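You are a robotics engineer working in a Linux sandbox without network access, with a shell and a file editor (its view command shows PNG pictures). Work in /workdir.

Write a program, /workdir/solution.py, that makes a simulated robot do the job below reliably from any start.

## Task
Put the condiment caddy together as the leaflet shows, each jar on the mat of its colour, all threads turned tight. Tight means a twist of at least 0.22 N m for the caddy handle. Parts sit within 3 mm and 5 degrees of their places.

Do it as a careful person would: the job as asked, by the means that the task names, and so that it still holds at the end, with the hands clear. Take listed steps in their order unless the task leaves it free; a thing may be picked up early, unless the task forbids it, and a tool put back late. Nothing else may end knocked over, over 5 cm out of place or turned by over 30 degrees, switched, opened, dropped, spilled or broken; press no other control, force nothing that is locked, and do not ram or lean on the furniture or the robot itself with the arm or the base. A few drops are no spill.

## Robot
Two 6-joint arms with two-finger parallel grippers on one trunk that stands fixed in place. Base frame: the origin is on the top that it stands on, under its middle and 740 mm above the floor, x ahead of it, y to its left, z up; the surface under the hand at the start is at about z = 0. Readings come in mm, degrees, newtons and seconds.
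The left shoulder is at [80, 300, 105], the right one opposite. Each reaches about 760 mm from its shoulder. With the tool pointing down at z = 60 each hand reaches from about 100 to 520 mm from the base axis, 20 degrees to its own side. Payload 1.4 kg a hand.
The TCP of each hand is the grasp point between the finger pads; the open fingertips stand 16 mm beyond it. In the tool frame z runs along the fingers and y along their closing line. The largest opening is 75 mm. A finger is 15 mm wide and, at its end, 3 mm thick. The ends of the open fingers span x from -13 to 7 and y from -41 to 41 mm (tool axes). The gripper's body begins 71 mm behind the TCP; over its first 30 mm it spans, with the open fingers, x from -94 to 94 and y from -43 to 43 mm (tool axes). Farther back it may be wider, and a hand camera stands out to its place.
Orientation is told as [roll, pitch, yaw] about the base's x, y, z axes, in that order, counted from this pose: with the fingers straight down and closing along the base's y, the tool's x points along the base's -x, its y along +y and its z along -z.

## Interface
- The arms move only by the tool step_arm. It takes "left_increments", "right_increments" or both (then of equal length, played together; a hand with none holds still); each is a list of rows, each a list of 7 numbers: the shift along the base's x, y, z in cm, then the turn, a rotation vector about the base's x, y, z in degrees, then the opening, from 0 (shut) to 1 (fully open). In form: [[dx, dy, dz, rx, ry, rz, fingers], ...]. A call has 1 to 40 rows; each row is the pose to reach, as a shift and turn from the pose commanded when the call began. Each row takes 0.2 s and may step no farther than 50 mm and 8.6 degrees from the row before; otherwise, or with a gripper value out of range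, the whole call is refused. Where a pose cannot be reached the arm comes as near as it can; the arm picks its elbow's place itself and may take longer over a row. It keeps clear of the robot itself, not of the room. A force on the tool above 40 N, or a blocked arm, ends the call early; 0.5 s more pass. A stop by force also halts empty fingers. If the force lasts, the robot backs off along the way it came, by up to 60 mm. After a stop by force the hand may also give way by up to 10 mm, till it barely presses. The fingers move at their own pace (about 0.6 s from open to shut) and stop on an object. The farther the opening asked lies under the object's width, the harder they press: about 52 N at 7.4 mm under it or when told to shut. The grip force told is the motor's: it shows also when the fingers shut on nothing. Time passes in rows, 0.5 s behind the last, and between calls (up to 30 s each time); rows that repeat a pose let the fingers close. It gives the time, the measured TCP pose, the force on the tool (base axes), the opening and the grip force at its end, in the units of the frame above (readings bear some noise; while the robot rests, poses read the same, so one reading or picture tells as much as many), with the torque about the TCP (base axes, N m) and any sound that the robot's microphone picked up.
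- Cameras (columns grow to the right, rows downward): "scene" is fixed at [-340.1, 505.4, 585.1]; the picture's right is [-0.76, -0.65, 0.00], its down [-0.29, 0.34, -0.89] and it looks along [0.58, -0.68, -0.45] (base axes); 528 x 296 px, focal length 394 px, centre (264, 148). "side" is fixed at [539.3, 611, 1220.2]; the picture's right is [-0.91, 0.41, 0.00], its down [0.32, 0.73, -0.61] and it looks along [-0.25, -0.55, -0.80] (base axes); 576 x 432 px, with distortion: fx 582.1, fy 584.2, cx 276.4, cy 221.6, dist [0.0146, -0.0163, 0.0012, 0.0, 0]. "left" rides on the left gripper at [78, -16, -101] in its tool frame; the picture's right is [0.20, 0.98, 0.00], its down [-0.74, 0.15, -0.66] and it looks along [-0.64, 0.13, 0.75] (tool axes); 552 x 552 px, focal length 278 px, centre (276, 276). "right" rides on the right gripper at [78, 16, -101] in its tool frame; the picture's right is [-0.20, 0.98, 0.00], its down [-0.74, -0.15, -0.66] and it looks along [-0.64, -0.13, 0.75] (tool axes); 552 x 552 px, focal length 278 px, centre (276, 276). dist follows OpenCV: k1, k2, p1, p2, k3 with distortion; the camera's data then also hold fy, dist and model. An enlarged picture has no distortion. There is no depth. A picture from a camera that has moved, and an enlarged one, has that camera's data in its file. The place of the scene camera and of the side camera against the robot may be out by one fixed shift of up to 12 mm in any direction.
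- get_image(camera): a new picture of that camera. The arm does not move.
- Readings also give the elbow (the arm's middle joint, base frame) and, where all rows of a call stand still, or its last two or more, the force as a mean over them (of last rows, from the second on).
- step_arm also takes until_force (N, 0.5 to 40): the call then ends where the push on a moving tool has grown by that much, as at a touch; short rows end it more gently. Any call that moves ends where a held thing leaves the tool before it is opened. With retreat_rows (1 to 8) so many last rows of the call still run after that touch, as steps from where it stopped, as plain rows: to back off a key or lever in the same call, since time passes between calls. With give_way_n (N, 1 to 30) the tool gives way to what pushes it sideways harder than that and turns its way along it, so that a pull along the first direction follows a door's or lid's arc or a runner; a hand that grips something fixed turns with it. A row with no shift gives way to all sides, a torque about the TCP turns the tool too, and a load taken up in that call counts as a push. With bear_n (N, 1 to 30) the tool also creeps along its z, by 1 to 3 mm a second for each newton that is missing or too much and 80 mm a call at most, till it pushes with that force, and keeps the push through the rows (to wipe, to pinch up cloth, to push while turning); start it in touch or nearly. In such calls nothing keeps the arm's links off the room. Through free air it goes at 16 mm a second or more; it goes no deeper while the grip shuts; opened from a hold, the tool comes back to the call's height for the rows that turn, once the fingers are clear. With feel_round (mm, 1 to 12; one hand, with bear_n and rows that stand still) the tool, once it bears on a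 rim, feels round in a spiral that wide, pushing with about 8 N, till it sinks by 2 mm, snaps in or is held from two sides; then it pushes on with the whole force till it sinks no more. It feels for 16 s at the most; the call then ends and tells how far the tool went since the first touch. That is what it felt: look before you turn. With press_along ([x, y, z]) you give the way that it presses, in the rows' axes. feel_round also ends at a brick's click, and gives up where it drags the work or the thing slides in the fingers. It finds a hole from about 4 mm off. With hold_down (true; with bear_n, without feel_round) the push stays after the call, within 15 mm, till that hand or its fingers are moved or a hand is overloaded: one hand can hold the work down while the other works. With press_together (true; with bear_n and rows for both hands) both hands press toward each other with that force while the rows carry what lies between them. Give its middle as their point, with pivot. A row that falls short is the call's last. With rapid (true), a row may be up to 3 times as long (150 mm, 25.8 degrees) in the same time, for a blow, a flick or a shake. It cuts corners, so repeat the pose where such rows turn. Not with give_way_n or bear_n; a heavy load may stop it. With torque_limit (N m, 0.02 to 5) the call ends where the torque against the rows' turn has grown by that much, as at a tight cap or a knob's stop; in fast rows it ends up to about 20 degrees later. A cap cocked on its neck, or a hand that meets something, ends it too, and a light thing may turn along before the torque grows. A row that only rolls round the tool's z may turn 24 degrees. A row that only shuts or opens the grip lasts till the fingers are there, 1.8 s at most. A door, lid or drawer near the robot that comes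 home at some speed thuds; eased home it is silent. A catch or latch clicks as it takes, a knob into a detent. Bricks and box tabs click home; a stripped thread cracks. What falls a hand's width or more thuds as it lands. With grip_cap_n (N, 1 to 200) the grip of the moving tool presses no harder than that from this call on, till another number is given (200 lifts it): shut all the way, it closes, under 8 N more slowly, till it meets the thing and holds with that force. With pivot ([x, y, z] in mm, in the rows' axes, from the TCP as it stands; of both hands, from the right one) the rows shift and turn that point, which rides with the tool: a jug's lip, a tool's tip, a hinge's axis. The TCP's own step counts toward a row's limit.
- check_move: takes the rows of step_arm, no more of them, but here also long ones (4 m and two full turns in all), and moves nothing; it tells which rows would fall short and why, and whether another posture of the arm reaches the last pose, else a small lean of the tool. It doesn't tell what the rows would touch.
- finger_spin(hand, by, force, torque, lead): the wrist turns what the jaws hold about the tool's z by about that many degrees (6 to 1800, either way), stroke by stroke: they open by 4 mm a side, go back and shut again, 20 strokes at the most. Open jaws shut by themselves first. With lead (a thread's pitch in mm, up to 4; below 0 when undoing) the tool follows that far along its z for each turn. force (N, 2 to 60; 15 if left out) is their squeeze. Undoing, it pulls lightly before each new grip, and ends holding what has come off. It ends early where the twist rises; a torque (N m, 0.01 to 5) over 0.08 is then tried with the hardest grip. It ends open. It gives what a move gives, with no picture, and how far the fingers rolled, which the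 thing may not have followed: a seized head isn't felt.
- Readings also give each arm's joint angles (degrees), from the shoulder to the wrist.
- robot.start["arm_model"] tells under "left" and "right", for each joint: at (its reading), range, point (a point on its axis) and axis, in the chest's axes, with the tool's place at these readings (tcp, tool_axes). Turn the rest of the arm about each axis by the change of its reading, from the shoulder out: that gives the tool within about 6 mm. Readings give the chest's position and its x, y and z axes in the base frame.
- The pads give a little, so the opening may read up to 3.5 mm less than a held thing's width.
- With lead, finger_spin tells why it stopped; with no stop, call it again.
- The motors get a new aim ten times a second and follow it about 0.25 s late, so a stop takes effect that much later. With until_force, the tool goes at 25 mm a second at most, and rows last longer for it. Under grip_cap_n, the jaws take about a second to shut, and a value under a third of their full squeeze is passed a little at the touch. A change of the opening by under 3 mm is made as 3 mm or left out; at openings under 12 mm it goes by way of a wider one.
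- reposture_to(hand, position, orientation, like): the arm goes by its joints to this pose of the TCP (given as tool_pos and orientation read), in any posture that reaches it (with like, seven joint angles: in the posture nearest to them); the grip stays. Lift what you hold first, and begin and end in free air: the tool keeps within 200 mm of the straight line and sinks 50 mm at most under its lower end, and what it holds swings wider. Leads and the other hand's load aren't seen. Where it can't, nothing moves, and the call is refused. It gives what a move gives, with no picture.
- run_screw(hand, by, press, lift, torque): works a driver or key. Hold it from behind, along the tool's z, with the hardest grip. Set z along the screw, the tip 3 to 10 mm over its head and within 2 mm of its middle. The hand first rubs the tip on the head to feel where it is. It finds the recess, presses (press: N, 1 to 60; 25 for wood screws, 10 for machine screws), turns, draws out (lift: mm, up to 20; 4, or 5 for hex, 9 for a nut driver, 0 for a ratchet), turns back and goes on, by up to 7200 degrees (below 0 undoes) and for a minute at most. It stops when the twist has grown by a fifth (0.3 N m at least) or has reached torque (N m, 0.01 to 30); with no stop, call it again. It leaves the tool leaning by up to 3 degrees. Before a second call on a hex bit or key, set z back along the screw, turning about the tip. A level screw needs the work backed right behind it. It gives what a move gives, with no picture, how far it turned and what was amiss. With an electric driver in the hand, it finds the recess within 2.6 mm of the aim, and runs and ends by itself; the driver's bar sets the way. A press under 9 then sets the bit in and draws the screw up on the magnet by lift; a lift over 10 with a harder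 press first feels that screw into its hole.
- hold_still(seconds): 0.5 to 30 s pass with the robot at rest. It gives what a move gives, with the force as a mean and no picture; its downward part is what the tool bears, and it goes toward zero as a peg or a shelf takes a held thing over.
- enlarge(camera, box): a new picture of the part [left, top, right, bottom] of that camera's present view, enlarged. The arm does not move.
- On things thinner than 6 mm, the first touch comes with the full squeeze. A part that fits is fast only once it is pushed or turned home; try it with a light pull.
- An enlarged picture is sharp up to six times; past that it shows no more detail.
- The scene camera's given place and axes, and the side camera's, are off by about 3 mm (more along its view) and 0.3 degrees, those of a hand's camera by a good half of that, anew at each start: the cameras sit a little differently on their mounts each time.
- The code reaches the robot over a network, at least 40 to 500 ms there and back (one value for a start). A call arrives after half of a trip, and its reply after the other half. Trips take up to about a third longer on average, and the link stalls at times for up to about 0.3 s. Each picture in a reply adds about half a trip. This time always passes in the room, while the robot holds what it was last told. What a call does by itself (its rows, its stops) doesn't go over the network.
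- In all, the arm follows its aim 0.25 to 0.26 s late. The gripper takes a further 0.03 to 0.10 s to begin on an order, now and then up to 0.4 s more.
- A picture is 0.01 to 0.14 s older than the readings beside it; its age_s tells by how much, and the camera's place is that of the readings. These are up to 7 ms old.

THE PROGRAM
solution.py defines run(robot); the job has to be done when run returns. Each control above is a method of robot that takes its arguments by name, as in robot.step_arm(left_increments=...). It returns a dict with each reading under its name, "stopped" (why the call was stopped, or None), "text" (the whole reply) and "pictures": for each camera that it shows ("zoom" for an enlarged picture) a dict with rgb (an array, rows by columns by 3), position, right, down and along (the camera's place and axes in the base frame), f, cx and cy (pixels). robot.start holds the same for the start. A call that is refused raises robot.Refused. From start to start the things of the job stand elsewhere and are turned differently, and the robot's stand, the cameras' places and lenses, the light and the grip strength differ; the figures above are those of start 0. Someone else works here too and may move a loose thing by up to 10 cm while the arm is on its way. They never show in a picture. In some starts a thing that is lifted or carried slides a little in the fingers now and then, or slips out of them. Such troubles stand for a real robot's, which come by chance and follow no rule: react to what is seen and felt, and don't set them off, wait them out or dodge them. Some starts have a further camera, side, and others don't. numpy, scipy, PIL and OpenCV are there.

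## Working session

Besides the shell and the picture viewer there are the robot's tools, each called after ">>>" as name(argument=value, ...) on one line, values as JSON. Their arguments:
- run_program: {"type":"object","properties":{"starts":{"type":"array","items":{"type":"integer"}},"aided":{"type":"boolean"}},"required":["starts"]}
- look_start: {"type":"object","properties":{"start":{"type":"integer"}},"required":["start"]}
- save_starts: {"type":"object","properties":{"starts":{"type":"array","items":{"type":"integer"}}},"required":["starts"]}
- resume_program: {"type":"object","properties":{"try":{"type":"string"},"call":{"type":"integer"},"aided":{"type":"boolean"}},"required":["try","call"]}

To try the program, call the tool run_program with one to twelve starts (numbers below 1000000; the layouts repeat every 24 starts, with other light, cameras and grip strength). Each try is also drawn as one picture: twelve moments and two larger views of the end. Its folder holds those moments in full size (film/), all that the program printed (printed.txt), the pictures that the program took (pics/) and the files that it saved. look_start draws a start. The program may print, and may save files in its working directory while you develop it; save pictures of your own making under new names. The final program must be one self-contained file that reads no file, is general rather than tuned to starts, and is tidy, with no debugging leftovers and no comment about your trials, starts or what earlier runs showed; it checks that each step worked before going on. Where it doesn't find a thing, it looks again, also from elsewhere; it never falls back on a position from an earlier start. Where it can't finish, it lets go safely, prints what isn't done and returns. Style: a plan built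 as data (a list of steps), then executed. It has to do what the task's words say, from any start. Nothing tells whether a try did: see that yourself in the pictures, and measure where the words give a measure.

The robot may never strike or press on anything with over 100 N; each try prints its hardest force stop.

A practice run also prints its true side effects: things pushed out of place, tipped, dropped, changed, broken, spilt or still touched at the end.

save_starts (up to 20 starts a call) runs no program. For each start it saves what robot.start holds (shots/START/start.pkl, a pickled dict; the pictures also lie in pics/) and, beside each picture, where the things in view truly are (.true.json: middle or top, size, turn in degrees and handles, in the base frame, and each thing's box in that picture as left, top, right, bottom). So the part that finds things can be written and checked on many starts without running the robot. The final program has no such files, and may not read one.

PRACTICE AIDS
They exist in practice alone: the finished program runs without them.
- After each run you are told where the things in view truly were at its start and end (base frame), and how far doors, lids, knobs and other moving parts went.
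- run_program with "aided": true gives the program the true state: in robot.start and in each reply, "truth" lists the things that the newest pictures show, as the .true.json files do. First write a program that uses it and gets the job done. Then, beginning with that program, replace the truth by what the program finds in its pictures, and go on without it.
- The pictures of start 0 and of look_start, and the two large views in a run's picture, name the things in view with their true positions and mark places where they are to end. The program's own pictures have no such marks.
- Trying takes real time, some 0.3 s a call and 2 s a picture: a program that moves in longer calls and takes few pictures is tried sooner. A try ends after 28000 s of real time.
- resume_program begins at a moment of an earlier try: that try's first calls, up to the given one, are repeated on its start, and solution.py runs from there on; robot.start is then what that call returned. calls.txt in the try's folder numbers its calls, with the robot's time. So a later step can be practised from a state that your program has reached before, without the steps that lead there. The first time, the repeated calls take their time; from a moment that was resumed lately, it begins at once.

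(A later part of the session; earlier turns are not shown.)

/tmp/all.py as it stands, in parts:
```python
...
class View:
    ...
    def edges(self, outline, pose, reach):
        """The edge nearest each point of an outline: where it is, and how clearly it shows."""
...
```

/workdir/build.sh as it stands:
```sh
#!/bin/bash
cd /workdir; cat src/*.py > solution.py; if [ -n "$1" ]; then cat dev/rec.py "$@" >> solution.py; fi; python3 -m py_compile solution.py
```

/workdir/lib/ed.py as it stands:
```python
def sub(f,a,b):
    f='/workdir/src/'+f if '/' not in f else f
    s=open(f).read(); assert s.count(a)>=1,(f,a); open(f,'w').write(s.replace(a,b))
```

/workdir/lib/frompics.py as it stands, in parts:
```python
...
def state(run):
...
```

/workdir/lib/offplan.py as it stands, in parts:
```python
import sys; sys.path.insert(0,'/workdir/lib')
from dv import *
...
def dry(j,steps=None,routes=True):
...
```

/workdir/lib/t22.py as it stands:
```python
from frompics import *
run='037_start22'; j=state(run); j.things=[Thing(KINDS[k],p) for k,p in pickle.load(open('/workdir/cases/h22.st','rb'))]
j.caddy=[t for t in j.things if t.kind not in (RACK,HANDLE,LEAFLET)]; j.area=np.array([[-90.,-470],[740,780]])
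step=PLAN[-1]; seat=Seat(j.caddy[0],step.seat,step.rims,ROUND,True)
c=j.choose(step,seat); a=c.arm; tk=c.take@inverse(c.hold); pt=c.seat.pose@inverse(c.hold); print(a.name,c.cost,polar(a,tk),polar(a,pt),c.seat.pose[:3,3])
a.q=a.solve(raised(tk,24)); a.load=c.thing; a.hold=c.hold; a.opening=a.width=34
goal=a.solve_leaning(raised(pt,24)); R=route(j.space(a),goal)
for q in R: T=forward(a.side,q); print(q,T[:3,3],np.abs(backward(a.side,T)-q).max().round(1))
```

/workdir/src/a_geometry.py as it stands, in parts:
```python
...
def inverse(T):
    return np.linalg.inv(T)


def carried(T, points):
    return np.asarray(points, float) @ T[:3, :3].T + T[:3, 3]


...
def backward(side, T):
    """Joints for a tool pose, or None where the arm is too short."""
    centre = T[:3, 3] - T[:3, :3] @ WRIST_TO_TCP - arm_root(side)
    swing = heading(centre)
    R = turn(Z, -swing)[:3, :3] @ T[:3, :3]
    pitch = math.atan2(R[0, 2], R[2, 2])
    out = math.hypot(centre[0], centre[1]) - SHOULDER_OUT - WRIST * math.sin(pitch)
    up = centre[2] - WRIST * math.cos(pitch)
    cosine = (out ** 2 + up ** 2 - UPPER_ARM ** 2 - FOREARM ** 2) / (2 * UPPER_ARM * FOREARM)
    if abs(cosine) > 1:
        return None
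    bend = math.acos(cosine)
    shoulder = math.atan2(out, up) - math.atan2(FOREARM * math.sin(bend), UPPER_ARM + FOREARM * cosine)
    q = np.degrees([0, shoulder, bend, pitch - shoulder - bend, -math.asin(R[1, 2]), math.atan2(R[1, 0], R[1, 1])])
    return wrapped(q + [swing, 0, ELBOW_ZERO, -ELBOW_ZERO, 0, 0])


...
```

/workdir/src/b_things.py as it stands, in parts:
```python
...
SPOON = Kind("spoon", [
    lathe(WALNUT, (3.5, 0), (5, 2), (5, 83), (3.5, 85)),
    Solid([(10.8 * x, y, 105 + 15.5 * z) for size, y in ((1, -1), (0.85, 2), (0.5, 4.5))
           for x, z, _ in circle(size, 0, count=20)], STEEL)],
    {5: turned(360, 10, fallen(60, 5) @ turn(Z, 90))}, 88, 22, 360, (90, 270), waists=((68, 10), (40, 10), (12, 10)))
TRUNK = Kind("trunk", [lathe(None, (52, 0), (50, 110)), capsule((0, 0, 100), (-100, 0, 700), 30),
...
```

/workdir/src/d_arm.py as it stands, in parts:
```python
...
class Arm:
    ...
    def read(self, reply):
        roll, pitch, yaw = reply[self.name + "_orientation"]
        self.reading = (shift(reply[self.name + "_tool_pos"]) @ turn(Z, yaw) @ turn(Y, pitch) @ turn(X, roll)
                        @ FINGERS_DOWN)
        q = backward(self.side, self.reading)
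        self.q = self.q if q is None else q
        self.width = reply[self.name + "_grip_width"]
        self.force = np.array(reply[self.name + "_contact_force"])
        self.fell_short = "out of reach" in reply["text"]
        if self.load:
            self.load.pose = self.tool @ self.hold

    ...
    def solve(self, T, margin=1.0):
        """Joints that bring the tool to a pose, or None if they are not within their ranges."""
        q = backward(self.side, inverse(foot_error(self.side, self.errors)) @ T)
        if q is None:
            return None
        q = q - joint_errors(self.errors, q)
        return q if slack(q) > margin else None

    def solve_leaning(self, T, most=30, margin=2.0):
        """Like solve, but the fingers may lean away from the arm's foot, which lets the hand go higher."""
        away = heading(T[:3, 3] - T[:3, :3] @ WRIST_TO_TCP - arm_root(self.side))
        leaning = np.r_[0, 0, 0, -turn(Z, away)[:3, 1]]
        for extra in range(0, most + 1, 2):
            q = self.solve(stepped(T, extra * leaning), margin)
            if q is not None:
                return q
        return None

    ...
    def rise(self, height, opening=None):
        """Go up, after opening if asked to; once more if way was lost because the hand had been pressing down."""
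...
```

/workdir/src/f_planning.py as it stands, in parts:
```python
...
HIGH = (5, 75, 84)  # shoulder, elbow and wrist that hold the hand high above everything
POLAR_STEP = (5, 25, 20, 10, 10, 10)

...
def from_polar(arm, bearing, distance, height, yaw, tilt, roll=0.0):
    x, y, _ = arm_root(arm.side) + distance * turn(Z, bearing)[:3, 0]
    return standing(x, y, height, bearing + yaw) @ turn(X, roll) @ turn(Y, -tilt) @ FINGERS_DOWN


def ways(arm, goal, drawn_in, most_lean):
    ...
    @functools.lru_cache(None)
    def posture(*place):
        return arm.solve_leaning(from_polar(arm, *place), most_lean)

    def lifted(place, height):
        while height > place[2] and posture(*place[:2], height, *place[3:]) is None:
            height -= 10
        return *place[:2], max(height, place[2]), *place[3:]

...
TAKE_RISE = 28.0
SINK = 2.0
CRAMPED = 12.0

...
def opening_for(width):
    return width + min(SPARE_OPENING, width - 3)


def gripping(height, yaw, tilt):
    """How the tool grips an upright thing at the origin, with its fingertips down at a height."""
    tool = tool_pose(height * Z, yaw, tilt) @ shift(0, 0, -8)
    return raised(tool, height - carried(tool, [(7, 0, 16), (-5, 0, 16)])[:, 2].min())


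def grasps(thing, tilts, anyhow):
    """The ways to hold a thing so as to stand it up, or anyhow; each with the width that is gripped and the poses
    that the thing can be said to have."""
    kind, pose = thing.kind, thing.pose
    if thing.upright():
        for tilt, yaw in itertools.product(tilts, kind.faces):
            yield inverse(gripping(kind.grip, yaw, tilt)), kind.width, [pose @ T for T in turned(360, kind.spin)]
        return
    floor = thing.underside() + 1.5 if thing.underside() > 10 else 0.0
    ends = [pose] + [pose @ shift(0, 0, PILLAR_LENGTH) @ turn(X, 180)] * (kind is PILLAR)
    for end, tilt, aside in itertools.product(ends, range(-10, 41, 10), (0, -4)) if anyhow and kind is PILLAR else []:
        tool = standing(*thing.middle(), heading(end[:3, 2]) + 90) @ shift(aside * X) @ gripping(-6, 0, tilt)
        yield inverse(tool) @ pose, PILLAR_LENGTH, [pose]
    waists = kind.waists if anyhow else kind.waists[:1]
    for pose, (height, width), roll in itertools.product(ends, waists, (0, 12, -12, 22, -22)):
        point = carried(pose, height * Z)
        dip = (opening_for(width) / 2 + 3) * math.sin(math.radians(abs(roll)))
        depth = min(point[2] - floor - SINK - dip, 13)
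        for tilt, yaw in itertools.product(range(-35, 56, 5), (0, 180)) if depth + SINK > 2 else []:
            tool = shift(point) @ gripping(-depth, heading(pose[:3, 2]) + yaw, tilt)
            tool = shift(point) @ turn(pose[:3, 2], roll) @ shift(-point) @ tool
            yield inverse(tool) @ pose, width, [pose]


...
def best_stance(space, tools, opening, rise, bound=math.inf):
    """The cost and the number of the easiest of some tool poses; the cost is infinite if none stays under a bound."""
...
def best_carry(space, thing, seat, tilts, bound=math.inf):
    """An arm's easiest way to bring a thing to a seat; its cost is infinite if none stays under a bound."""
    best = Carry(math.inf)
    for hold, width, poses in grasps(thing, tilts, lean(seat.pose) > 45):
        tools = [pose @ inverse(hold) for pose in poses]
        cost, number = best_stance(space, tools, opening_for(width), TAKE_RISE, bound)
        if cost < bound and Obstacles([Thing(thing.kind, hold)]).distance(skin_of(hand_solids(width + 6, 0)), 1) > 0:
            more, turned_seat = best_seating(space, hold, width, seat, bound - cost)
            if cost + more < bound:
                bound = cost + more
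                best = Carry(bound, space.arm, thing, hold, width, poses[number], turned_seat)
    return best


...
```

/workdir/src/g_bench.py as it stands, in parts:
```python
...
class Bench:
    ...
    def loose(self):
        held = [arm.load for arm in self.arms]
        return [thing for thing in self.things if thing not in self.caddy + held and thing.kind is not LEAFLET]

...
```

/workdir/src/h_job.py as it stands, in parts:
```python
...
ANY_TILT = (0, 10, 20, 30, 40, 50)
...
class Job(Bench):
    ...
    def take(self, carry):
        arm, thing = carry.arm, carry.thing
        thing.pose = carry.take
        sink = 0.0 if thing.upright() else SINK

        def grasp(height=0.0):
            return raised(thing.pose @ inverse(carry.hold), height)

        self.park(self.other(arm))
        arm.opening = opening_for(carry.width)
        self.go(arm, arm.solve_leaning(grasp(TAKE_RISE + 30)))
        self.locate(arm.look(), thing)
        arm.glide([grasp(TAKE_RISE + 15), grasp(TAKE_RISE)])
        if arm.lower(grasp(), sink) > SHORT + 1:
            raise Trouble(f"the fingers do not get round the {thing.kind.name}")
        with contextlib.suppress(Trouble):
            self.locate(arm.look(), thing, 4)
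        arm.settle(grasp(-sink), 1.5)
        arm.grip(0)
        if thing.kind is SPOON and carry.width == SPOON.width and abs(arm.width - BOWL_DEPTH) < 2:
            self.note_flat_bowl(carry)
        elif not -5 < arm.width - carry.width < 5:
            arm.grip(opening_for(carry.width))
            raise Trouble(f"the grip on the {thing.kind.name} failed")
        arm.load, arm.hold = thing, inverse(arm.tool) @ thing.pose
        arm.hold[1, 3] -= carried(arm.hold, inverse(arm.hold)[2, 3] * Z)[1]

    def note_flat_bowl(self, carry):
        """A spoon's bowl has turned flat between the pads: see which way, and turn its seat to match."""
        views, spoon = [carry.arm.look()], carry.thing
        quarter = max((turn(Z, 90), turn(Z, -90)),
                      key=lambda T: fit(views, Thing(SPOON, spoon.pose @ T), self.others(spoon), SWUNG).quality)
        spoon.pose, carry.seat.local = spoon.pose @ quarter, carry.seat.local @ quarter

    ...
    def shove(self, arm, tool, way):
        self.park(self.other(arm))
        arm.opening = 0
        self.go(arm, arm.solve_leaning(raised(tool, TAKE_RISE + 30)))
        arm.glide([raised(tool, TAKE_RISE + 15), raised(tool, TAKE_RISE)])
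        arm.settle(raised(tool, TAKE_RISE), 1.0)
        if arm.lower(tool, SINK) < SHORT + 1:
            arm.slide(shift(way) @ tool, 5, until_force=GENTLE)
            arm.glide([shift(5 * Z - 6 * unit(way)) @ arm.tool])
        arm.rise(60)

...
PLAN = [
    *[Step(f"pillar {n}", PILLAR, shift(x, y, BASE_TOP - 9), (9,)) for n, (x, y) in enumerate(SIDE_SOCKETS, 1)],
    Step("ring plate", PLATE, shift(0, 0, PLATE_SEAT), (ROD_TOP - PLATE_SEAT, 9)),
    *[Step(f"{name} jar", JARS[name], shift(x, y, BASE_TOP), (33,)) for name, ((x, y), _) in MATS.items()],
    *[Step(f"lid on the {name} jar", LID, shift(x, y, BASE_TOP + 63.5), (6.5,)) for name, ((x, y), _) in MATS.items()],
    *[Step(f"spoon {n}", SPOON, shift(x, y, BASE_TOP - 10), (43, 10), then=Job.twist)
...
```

View /workdir/pics/m1.png

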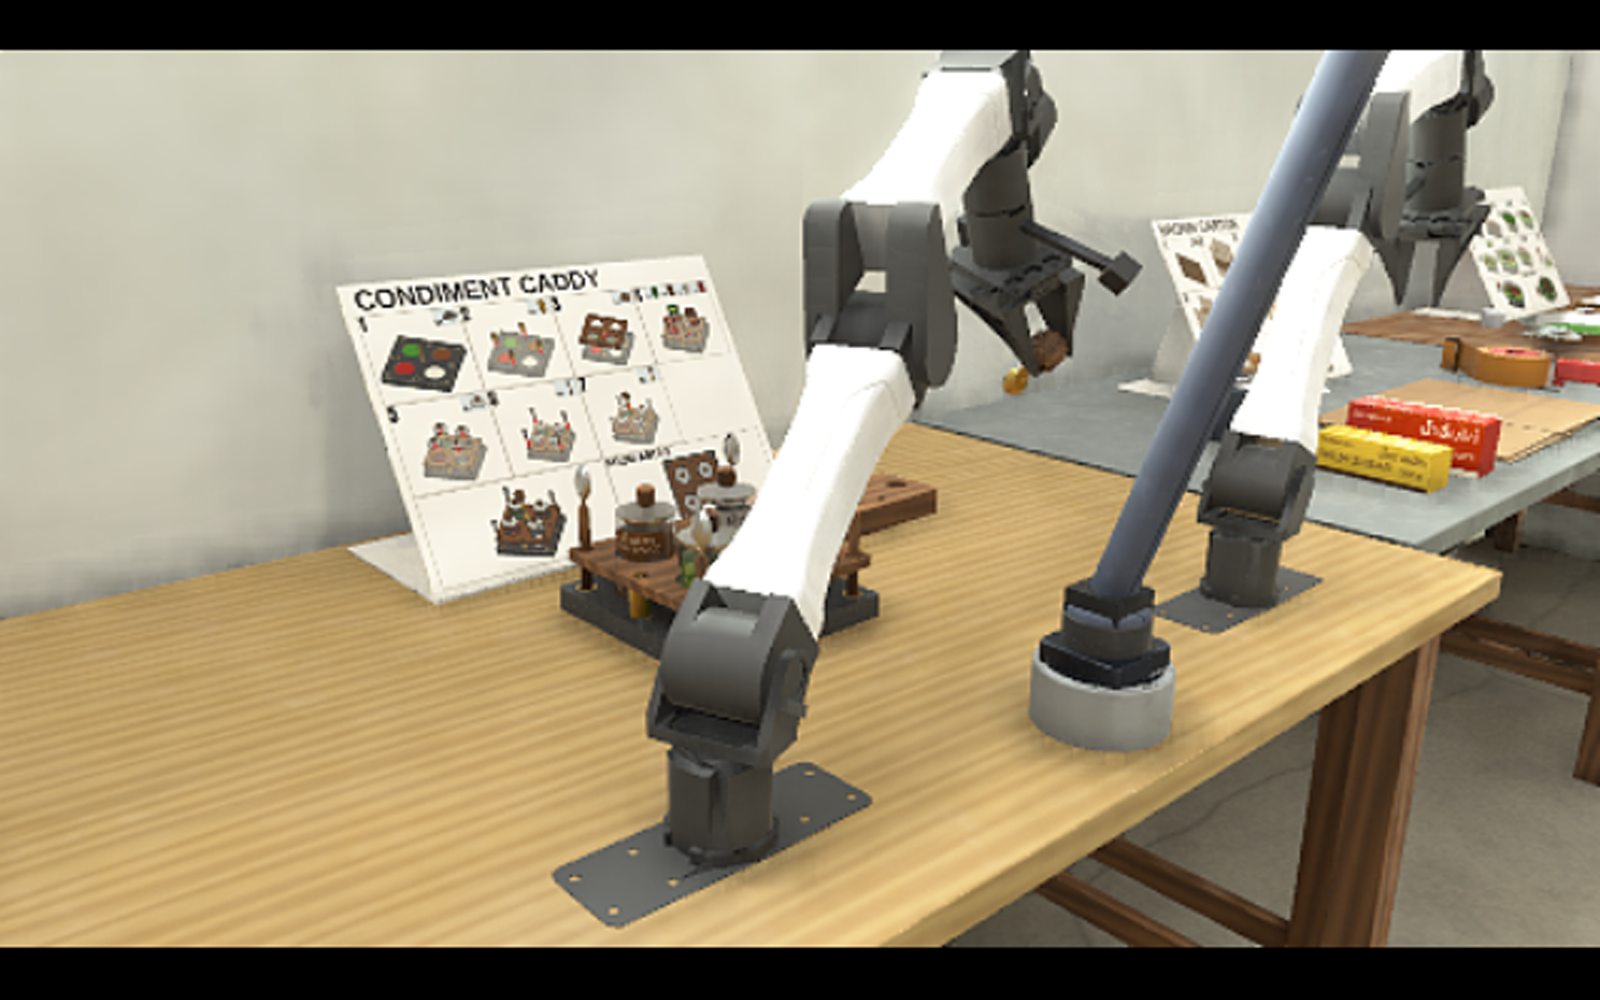

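```bash
cd /workdir && cat > /tmp/e.py <<'E'
import sys; sys.path.insert(0,'/workdir/lib')
from ed import sub
sub('a_geometry.py','''    """Joints for a tool pose, or None where the arm is too short."""''','''    """Joints for a tool pose; where the arm is too short, its elbow comes out straight, which is out of range."""''')
sub('a_geometry.py','''    if abs(cosine) > 1:
        return None
''','''    cosine = max(-1.0, min(cosine, 1.0))
''')
sub('d_arm.py','''        q = backward(self.side, self.reading)
        self.q = self.q if q is None else q
''','''        self.q = backward(self.side, self.reading)
''')
sub('d_arm.py','''        if q is None:
            return None
        q = q - joint_errors''','''        q = q - joint_errors''')
sub('d_arm.py','def solve_leaning(self, T, most=30, margin=2.0):','def solve_leaning(self, T, most=30, margin=2.0, elbow=0.0):')
sub('d_arm.py','''            if q is not None:
                return q
''','''            if q is not None and q[2] > elbow:
                return q
''')
sub('f_planning.py','''POLAR_STEP =''','''BENT = 38.0  # an elbow that is straighter than this has no reach to spare
POLAR_STEP =''')
sub('f_planning.py','''    def posture(*place):
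        return arm.solve_leaning(from_polar(arm, *place), most_lean)
''','''    def bent(*place):
        return arm.solve_leaning(from_polar(arm, *place), most_lean, elbow=BENT)

    def posture(*place):
        return arm.solve_leaning(from_polar(arm, *place), most_lean) if bent(*place) is None else bent(*place)
''')
sub('f_planning.py','while height > place[2] and posture(*place[:2]','while height > place[2] and bent(*place[:2]')
sub('g_bench.py','''            arm.opening = 0
            arm.rise(120)
''','''            with contextlib.suppress(Trouble):
                arm.rise(40)
            arm.rise(80)
''')
sub('f_planning.py','''        for tilt, yaw in itertools.product(tilts, kind.faces):
''','''        for yaw, tilt in itertools.product(kind.faces, tilts) if kind is SPOON else FACES:
''') if False else None
sub('b_things.py','88, 22, 360, (90, 270), waists=((68, 10), (40, 10), (12, 10)))','88, 22, 360, (90, 270, 0, 180),\n    waists=((68, 10), (40, 10), (12, 10)))')
sub('f_planning.py','CRAMPED = 12.0','CRAMPED, BY_THE_FLAT = 12.0, 6.0')
sub('f_planning.py','''def gripping(height, yaw, tilt):''','''def by_the_flat(kind, hold):
    """Whether a hold has a standing spoon's bowl flat between the pads, and not by its edges."""
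    return kind is SPOON and abs(hold[1, 1]) > 0.9 and carried(inverse(hold), 0 * Z)[2] > SPOON.grip


def gripping(height, yaw, tilt):''')
sub('f_planning.py','''        cost, number = best_stance(space, tools, opening_for(width), TAKE_RISE, bound)
''','''        extra = BY_THE_FLAT * by_the_flat(thing.kind, hold)
        cost, number = best_stance(space, tools, opening_for(width), TAKE_RISE, bound - extra)
        cost += extra
''')
sub('h_job.py','''            self.note_flat_bowl(carry)
''','''            if not by_the_flat(SPOON, carry.hold):
                self.note_flat_bowl(carry)
''')
E
python3 /tmp/e.py; ./build.sh; awk 'length>120{print FILENAME": "FNR}' src/*; cat > lib/t21.py <<'E'
from frompics import *
if sys.argv[1]=='0':
    j=state('037_start21'); j.area=np.array([[-90.,-570],[740,680]]); B=j.caddy[0].pose
    for st in PLAN[:-5]:
        t=[x for x in j.loose() if x.kind is st.kind][0]; t.pose=B@st.seat; j.caddy.append(t)
    for tilt in ANY_TILT: print([bool(by_the_flat(SPOON,inverse(gripping(88,y,tilt)))) for y in SPOON.faces],end=' ')
    dry(j,PLAN[-5:])
    for s in ('20','203'):
        j=state('037_start'+s); j.area=np.array([[-90.,-570],[740,680]]); B=j.caddy[0].pose
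        for st in PLAN[:-5]:
            t=[x for x in j.loose() if x.kind is st.kind][0]; t.pose=B@st.seat; j.caddy.append(t)
        dry(j,PLAN[-5:-1])
else:
    exec(open('/workdir/lib/t22.py').read())
    for s in ('12','14','16','17','18','19'):
        j=state('034_start'+s); print(s); dry(j)
E
T=270 ./both.sh lib/t21.py | grep -v "^ *pillar.*[0-9]s $\|^ *lid on.*[0-9]s $"
```

```text
[False, False, True, True] [False, False, True, True] [False, False, True, True] [False, False, True, True] [False, False, True, True] [False, False, True, True]    spoon 1          r 7.4 [348. -21.  10.] [377.   3.  10.]  3.3s 0.8s 
   spoon 2          r 2.2 [337. -15.   0.] [245.  -0.   0.]  0.6s 0.3s 
   spoon 3          r 10.9 [318.  83.  21.] [474.  -0.  20.]  2.3s 0.4s 
   spoon 4          r 2.8 [317.  -2.  14.] [378.  -3.  10.]  0.6s 0.7s 
   handle           r 9.6 [408.  53.  35.] [228. -97. -52.] spot [ 270. -210.] 18.5s 0.8s 
   handle           r 3.1 [225.  -8.  30.] [357.  -0.  30.]  0.1s 0.3s 
  total 29s
037_start20 [('leafl', 0.5), ('ring ', 0.62), ('rack', 0.64), ('spoon', 0.63), ('spoon', 0.61), ('spoon', 0.57), ('spoon', 0.51), ('handl', 0.7), ('lid', 0.75), ('lid', 0.75), ('lid', 0.75), ('lid', 0.73), ('green', 0.49), ('brown', 0.47), ('red j', 0.5), ('white', 0.54), ('pilla', 0.75), ('pilla', 0.73), ('pilla', 0.72), ('pilla', 0.68)]
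   spoon 1          r 6.5 [339.  -6.  10.] [303.  -5.  10.]  2.0s 0.5s 
   spoon 2          r 3.0 [336.   1.  20.] [456.   1.  20.]  0.6s 0.5s 
   spoon 3          r 7.6 [345. -13.  20.] [398.   1.  20.]  1.2s 0.2s 
   spoon 4          r 6.0 [355. -20.  40.] [523. -12.  40.]  0.3s 0.3s 
left 8.221074832911803 [-74.4 455.3  20.3 -16.   45.   -0. ] [-72.4 501.5 105.8 117.3 -41.5  -0. ] [ 210. -180.    0.]
[-73.6  12.4 112.1   5.6  13.1  13.5] [ 165.4 -155.8   87.1] 0.0
[-73.6  11.1 109.3   9.8  13.1  13.5] [ 165.6 -155.7  105.5] 0.0
[-73.5  10.1 106.2  13.9  13.1  13.5] [ 165.8 -155.6  124. ] 0.0
[-73.5   9.3 102.8  18.   13.1  13.6] [ 166.  -155.4  142.4] 0.0
[-73.5   8.9  99.2  22.2  13.2  13.6] [ 166.2 -155.3  160.8] 0.0
[-73.4   8.7  95.2  26.3  13.2  13.6] [ 166.4 -155.1  179.2] 0.0
[-73.4   8.8  90.8  30.5  13.2  13.6] [ 166.5 -155.   197.6] 0.0
[-73.4   9.3  86.1  34.8  13.2  13.6] [ 166.7 -154.8  216.1] 0.0
[-73.3  10.   81.   39.2  13.3  13.7] [ 166.9 -154.7  234.5] 0.0
[-75.6  16.   70.4  48.9   4.5   5.5] [ 168.5 -158.8  232.7] 0.0
[-76.9  24.4  55.9  61.2  -1.7  -3.4] [ 170.3 -162.7  230.3] 0.0
[-77.3  33.   40.7  72.8  -5.6 -12.7] [ 172.2 -165.9  228.6] 0.0
[-76.9  31.5  43.6  70.4  -7.4 -22.1] [ 174.2 -168.4  229.1] 0.0
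[-75.8  32.6  41.8  71.9  -6.9 -31.2] [ 176.5 -170.9  229.1] 0.0
[-74.2  31.8  43.5  70.8  -4.6 -39.7] [ 178.9 -173.3  229.5] 0.0
[-72.2  32.4  43.   71.5  -0.8 -47.6] [ 181.4 -175.6  229.6] 0.0
[-69.9  34.   41.   73.5   4.2 -54.9] [ 184.  -177.8  229.4] 0.0
[-67.5  32.8  44.9  71.1   9.9 -61.9] [ 186.5 -179.6  229.6] 0.0
[-65.   35.5  41.9  74.2  16.4 -68.8] [ 189.  -181.4  229. ] 0.0
[-62.7  38.2  39.7  77.   23.2 -76. ] [ 191.4 -183.   228.3] 0.0
[-60.6  39.9  39.6  78.7  30.  -84. ] [ 193.5 -184.5  227.7] 0.0
[-59.   39.9  42.7  78.4  36.4 -93.5] [ 195.4 -186.   227.5] 0.0
[ -57.9   38.4   48.1   76.4   41.8 -105.3] [ 197.2 -187.7  227.9] 0.0
[ -58.    37.    54.3   71.6   41.8 -105.4] [ 197.1 -187.8  211.9] 0.0
[ -58.    36.1   59.5   67.3   41.8 -105.4] [ 196.9 -187.9  195.8] 0.0
[ -58.    35.6   63.9   63.3   41.8 -105.4] [ 196.8 -188.1  179.8] 0.0
[ -58.    35.4   67.9   59.5   41.8 -105.5] [ 196.7 -188.2  163.8] 0.0
[ -58.1   35.5   71.4   55.9   41.8 -105.5] [ 196.6 -188.4  147.8] 0.0
12
   ring plate       l 1.9 [467.   7.  10.] [292. -38.  10.]  0.5s 1.1s 
   green jar        l 3.0 [271.  52.  -0.] [315.   4.   0.]  1.3s 0.7s 
   brown jar        l 1.5 [194.  -7.   0.] [354.   3.   0.]  0.2s 0.5s 
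   red jar          l 2.9 [446.  26.  10.] [232.  -4.  10.]  0.7s 0.4s 
   white jar        l 1.8 [386.  -5.  10.] [282.  -3.  10.]  0.7s 0.5s 
   spoon 1          l 8.8 [457. -29.  19.] [404.   4.  20.]  3.0s 0.7s 
   spoon 2          r 7.3 [441. -16.  20.] [407.  -5.  20.]  2.0s 0.3s 
   spoon 3          l 12.8 [531. -24.  30.] [338.  11.  30.]  3.7s 0.7s 
   spoon 4          r 0.5 [428.  -5.  10.] [411.   7.  10.] spot [361. -18.] 4.9s 0.6s 
   spoon 4          l 7.7 [436.   7.  10.] [182.  -9.  10.]  2.7s 0.5s 
   handle           r 7.8 [236. -91. -35.] [274.   5.  52.] spot [ 270. -120.] 27.1s 1.1s 
   handle           l 2.9 [466.   3.  30.] [289.   0.  30.]  0.2s 0.7s 
  total 80s
14
   ring plate       r 5.9 [574.  -2.  30.] [212.   8.  30.]  0.5s 1.3s 
   green jar        r 1.5 [368.   2.   0.] [165.  -4.   0.]  0.5s 0.7s 
   brown jar        r 1.7 [454.   3.  10.] [191.  -1.  10.]  0.8s 0.8s 
   red jar          r 4.9 [522. -39.  30.] [249.  -3.  30.]  0.8s 0.7s 
   white jar        r 1.6 [231.   7.  -0.] [272.  -7.   0.]  0.7s 0.5s 
   spoon 1          r 7.7 [372.  29.  11.] [187.  58.  10.]  3.3s 0.9s 
   spoon 2          r 1.6 [354.  23.  10.] [320.   5.  10.]  1.2s 0.8s 
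   spoon 3          r 10.2 [393.  34.  11.] [128. -19.  10.]  2.3s 0.7s 
   spoon 4          r 2.7 [419.  39.  10.] [290. -10.  10.]  0.5s 1.5s 
   handle           r 13.3 [ 172. -116.   20.] [ 424. -102.  -66.] spot [330.  30.] 26.2s 3.8s 
   handle           r 3.0 [422.  -6.  30.] [212.  -0.  30.]  0.2s 0.6s 
  total 66s
16
   ring plate       l 1.3 [288. -25.  -0.] [270.   7.   0.]  0.2s 0.4s 
   green jar        r 2.8 [279.  -7.  20.] [479.  -6.  20.]  0.4s 0.4s 
   brown jar        l 2.1 [432.  13.  10.] [329.   3.  10.]  0.3s 0.3s 
   red jar          r 2.7 [347.   2.  20.] [473.  -1.  20.]  0.2s 0.5s 
   white jar        r 2.7 [469.  -4.  20.] [385.  -2.  20.]  0.6s 0.7s 
   spoon 1          r 7.3 [375. -21.  10.] [366.  18.  10.]  2.9s 0.4s 
   spoon 2          r 2.1 [392. -27.  10.] [351.  -8.  10.]  0.8s 0.3s 
   spoon 3          r 11.5 [358. -15.  40.] [521. -18.  40.]  1.9s 0.3s 
   spoon 4          r 4.5 [359.  -9.  26.] [512.  10.  30.]  0.2s 0.4s 
   handle           l 11.3 [565. -42.  40.] [ 454. -104.  -47.] spot [ 240. -120.] 15.2s 1.0s 
   handle           r 3.0 [251.   0.  30.] [429.   4.  30.]  0.3s 0.4s 
  total 52s
17
   ring plate       r 4.2 [521.   5.  30.] [233. -30.  30.]  0.5s 1.0s 
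   green jar        r 1.6 [175.  -6.  -0.] [288.  -0.   0.]  0.5s 0.6s 
   brown jar        r 1.5 [301.  -5.  -0.] [279.   3.   0.]  0.7s 0.5s 
   red jar          r 1.9 [391.   1.  10.] [203.  -6.  10.]  0.5s 0.3s 
   white jar        r 2.3 [132. -32.   0.] [191.   4.   0.]  0.6s 0.3s 
   spoon 1          r 6.8 [365.  19.  10.] [319.  -6.  10.]  1.1s 0.3s 
   spoon 2          r 6.8 [381.  25.  10.] [159.  19.  10.]  0.7s 0.3s 
   spoon 3          r 6.9 [401.  31.  10.] [334.  -5.  10.]  0.3s 0.4s 
   spoon 4          r 3.5 [424.  36.  20.] [187.  -7.  20.]  0.4s 0.5s 
   handle           r 13.1 [435. -90.  25.] [ 424. -101.  -61.] spot [330.  30.] 15.8s 0.8s 
   handle           r 3.1 [422.  -6.  30.] [232.  -8.  30.]  0.1s 0.4s 
```

>>> look_start(start=37)

```text
t: 0.0
left_tool_pos: [396.6, 296.4, 129.6]
left_orientation: [-0.3, 0.9, -0.2]
left_contact_force: [-0.2, 0.4, -0.4]
left_wrist_torque: [0.02, -0.01, -0.01]
left_grip_width: 75.0
left_grasp_force: 0.0
left_joint angles: [0.4, 25.5, 0.0, 72.4, 83.0, 89.7, 0.2]
left_elbow: [193.9, 299.2, 343.0]
right_tool_pos: [395.8, -299.1, 124.2]
right_orientation: [-0.5, 1.1, -0.1]
right_contact_force: [-0.2, 0.0, 0.2]
right_wrist_torque: [-0.04, -0.03, -0.03]
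right_grip_width: 75.0
right_grasp_force: 0.1
right_joint angles: [0.3, 25.3, 0.0, 73.9, 81.8, 90.5, 0.5]
right_elbow: [193.0, -299.0, 343.9]
chest position: [-0.2, 0.2, 105.0]
chest axes: [[1.0, 0.0, 0.0], [0.0, 1.0, 0.0], [0.0, 0.0, 1.0]]
pictures: runs/038_start37/pics/000_scene.png, runs/038_start37/pics/000_right.png, runs/038_start37/pics/000_left.png, runs/038_start37/pics/000_side.png
```

```bash
cd /workdir && cp -r src bak/src14 && cp solution.py bak/solution14.py && ./build.sh && cmp solution.py bak/solution14.py; wc -l solution.py; python3 -c "import ast;ast.parse(open('solution.py').read())"; free -m; ps aux --sort=-%cpu | head -5
```

```text
2092 solution.py
               total        used        free      shared  buff/cache   available
Mem:            3984         371        3448          13         417        3613
Swap:              0           0           0
USER       PID %CPU %MEM    VSZ   RSS TTY      STAT START   TIME COMMAND
root     13535  0.6  0.0      0     0 ?        I    10:26   0:35 [kdamond.0]
root         1  0.3  0.3  64256 13192 ?        S<Ll Dec25   4:49 /process_api --firecracker-init --addr 0.0.0.0:2024 --max-ws-buffer-size 32768 --block-local-connections --log-vsock-port 5002 --control-vsock-port 5001 --listen-vsock-port 2024 --tcp-readiness-only --auth-required
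root        43  0.1  0.0      0     0 ?        SN   Dec25   1:47 [khugepaged]
```

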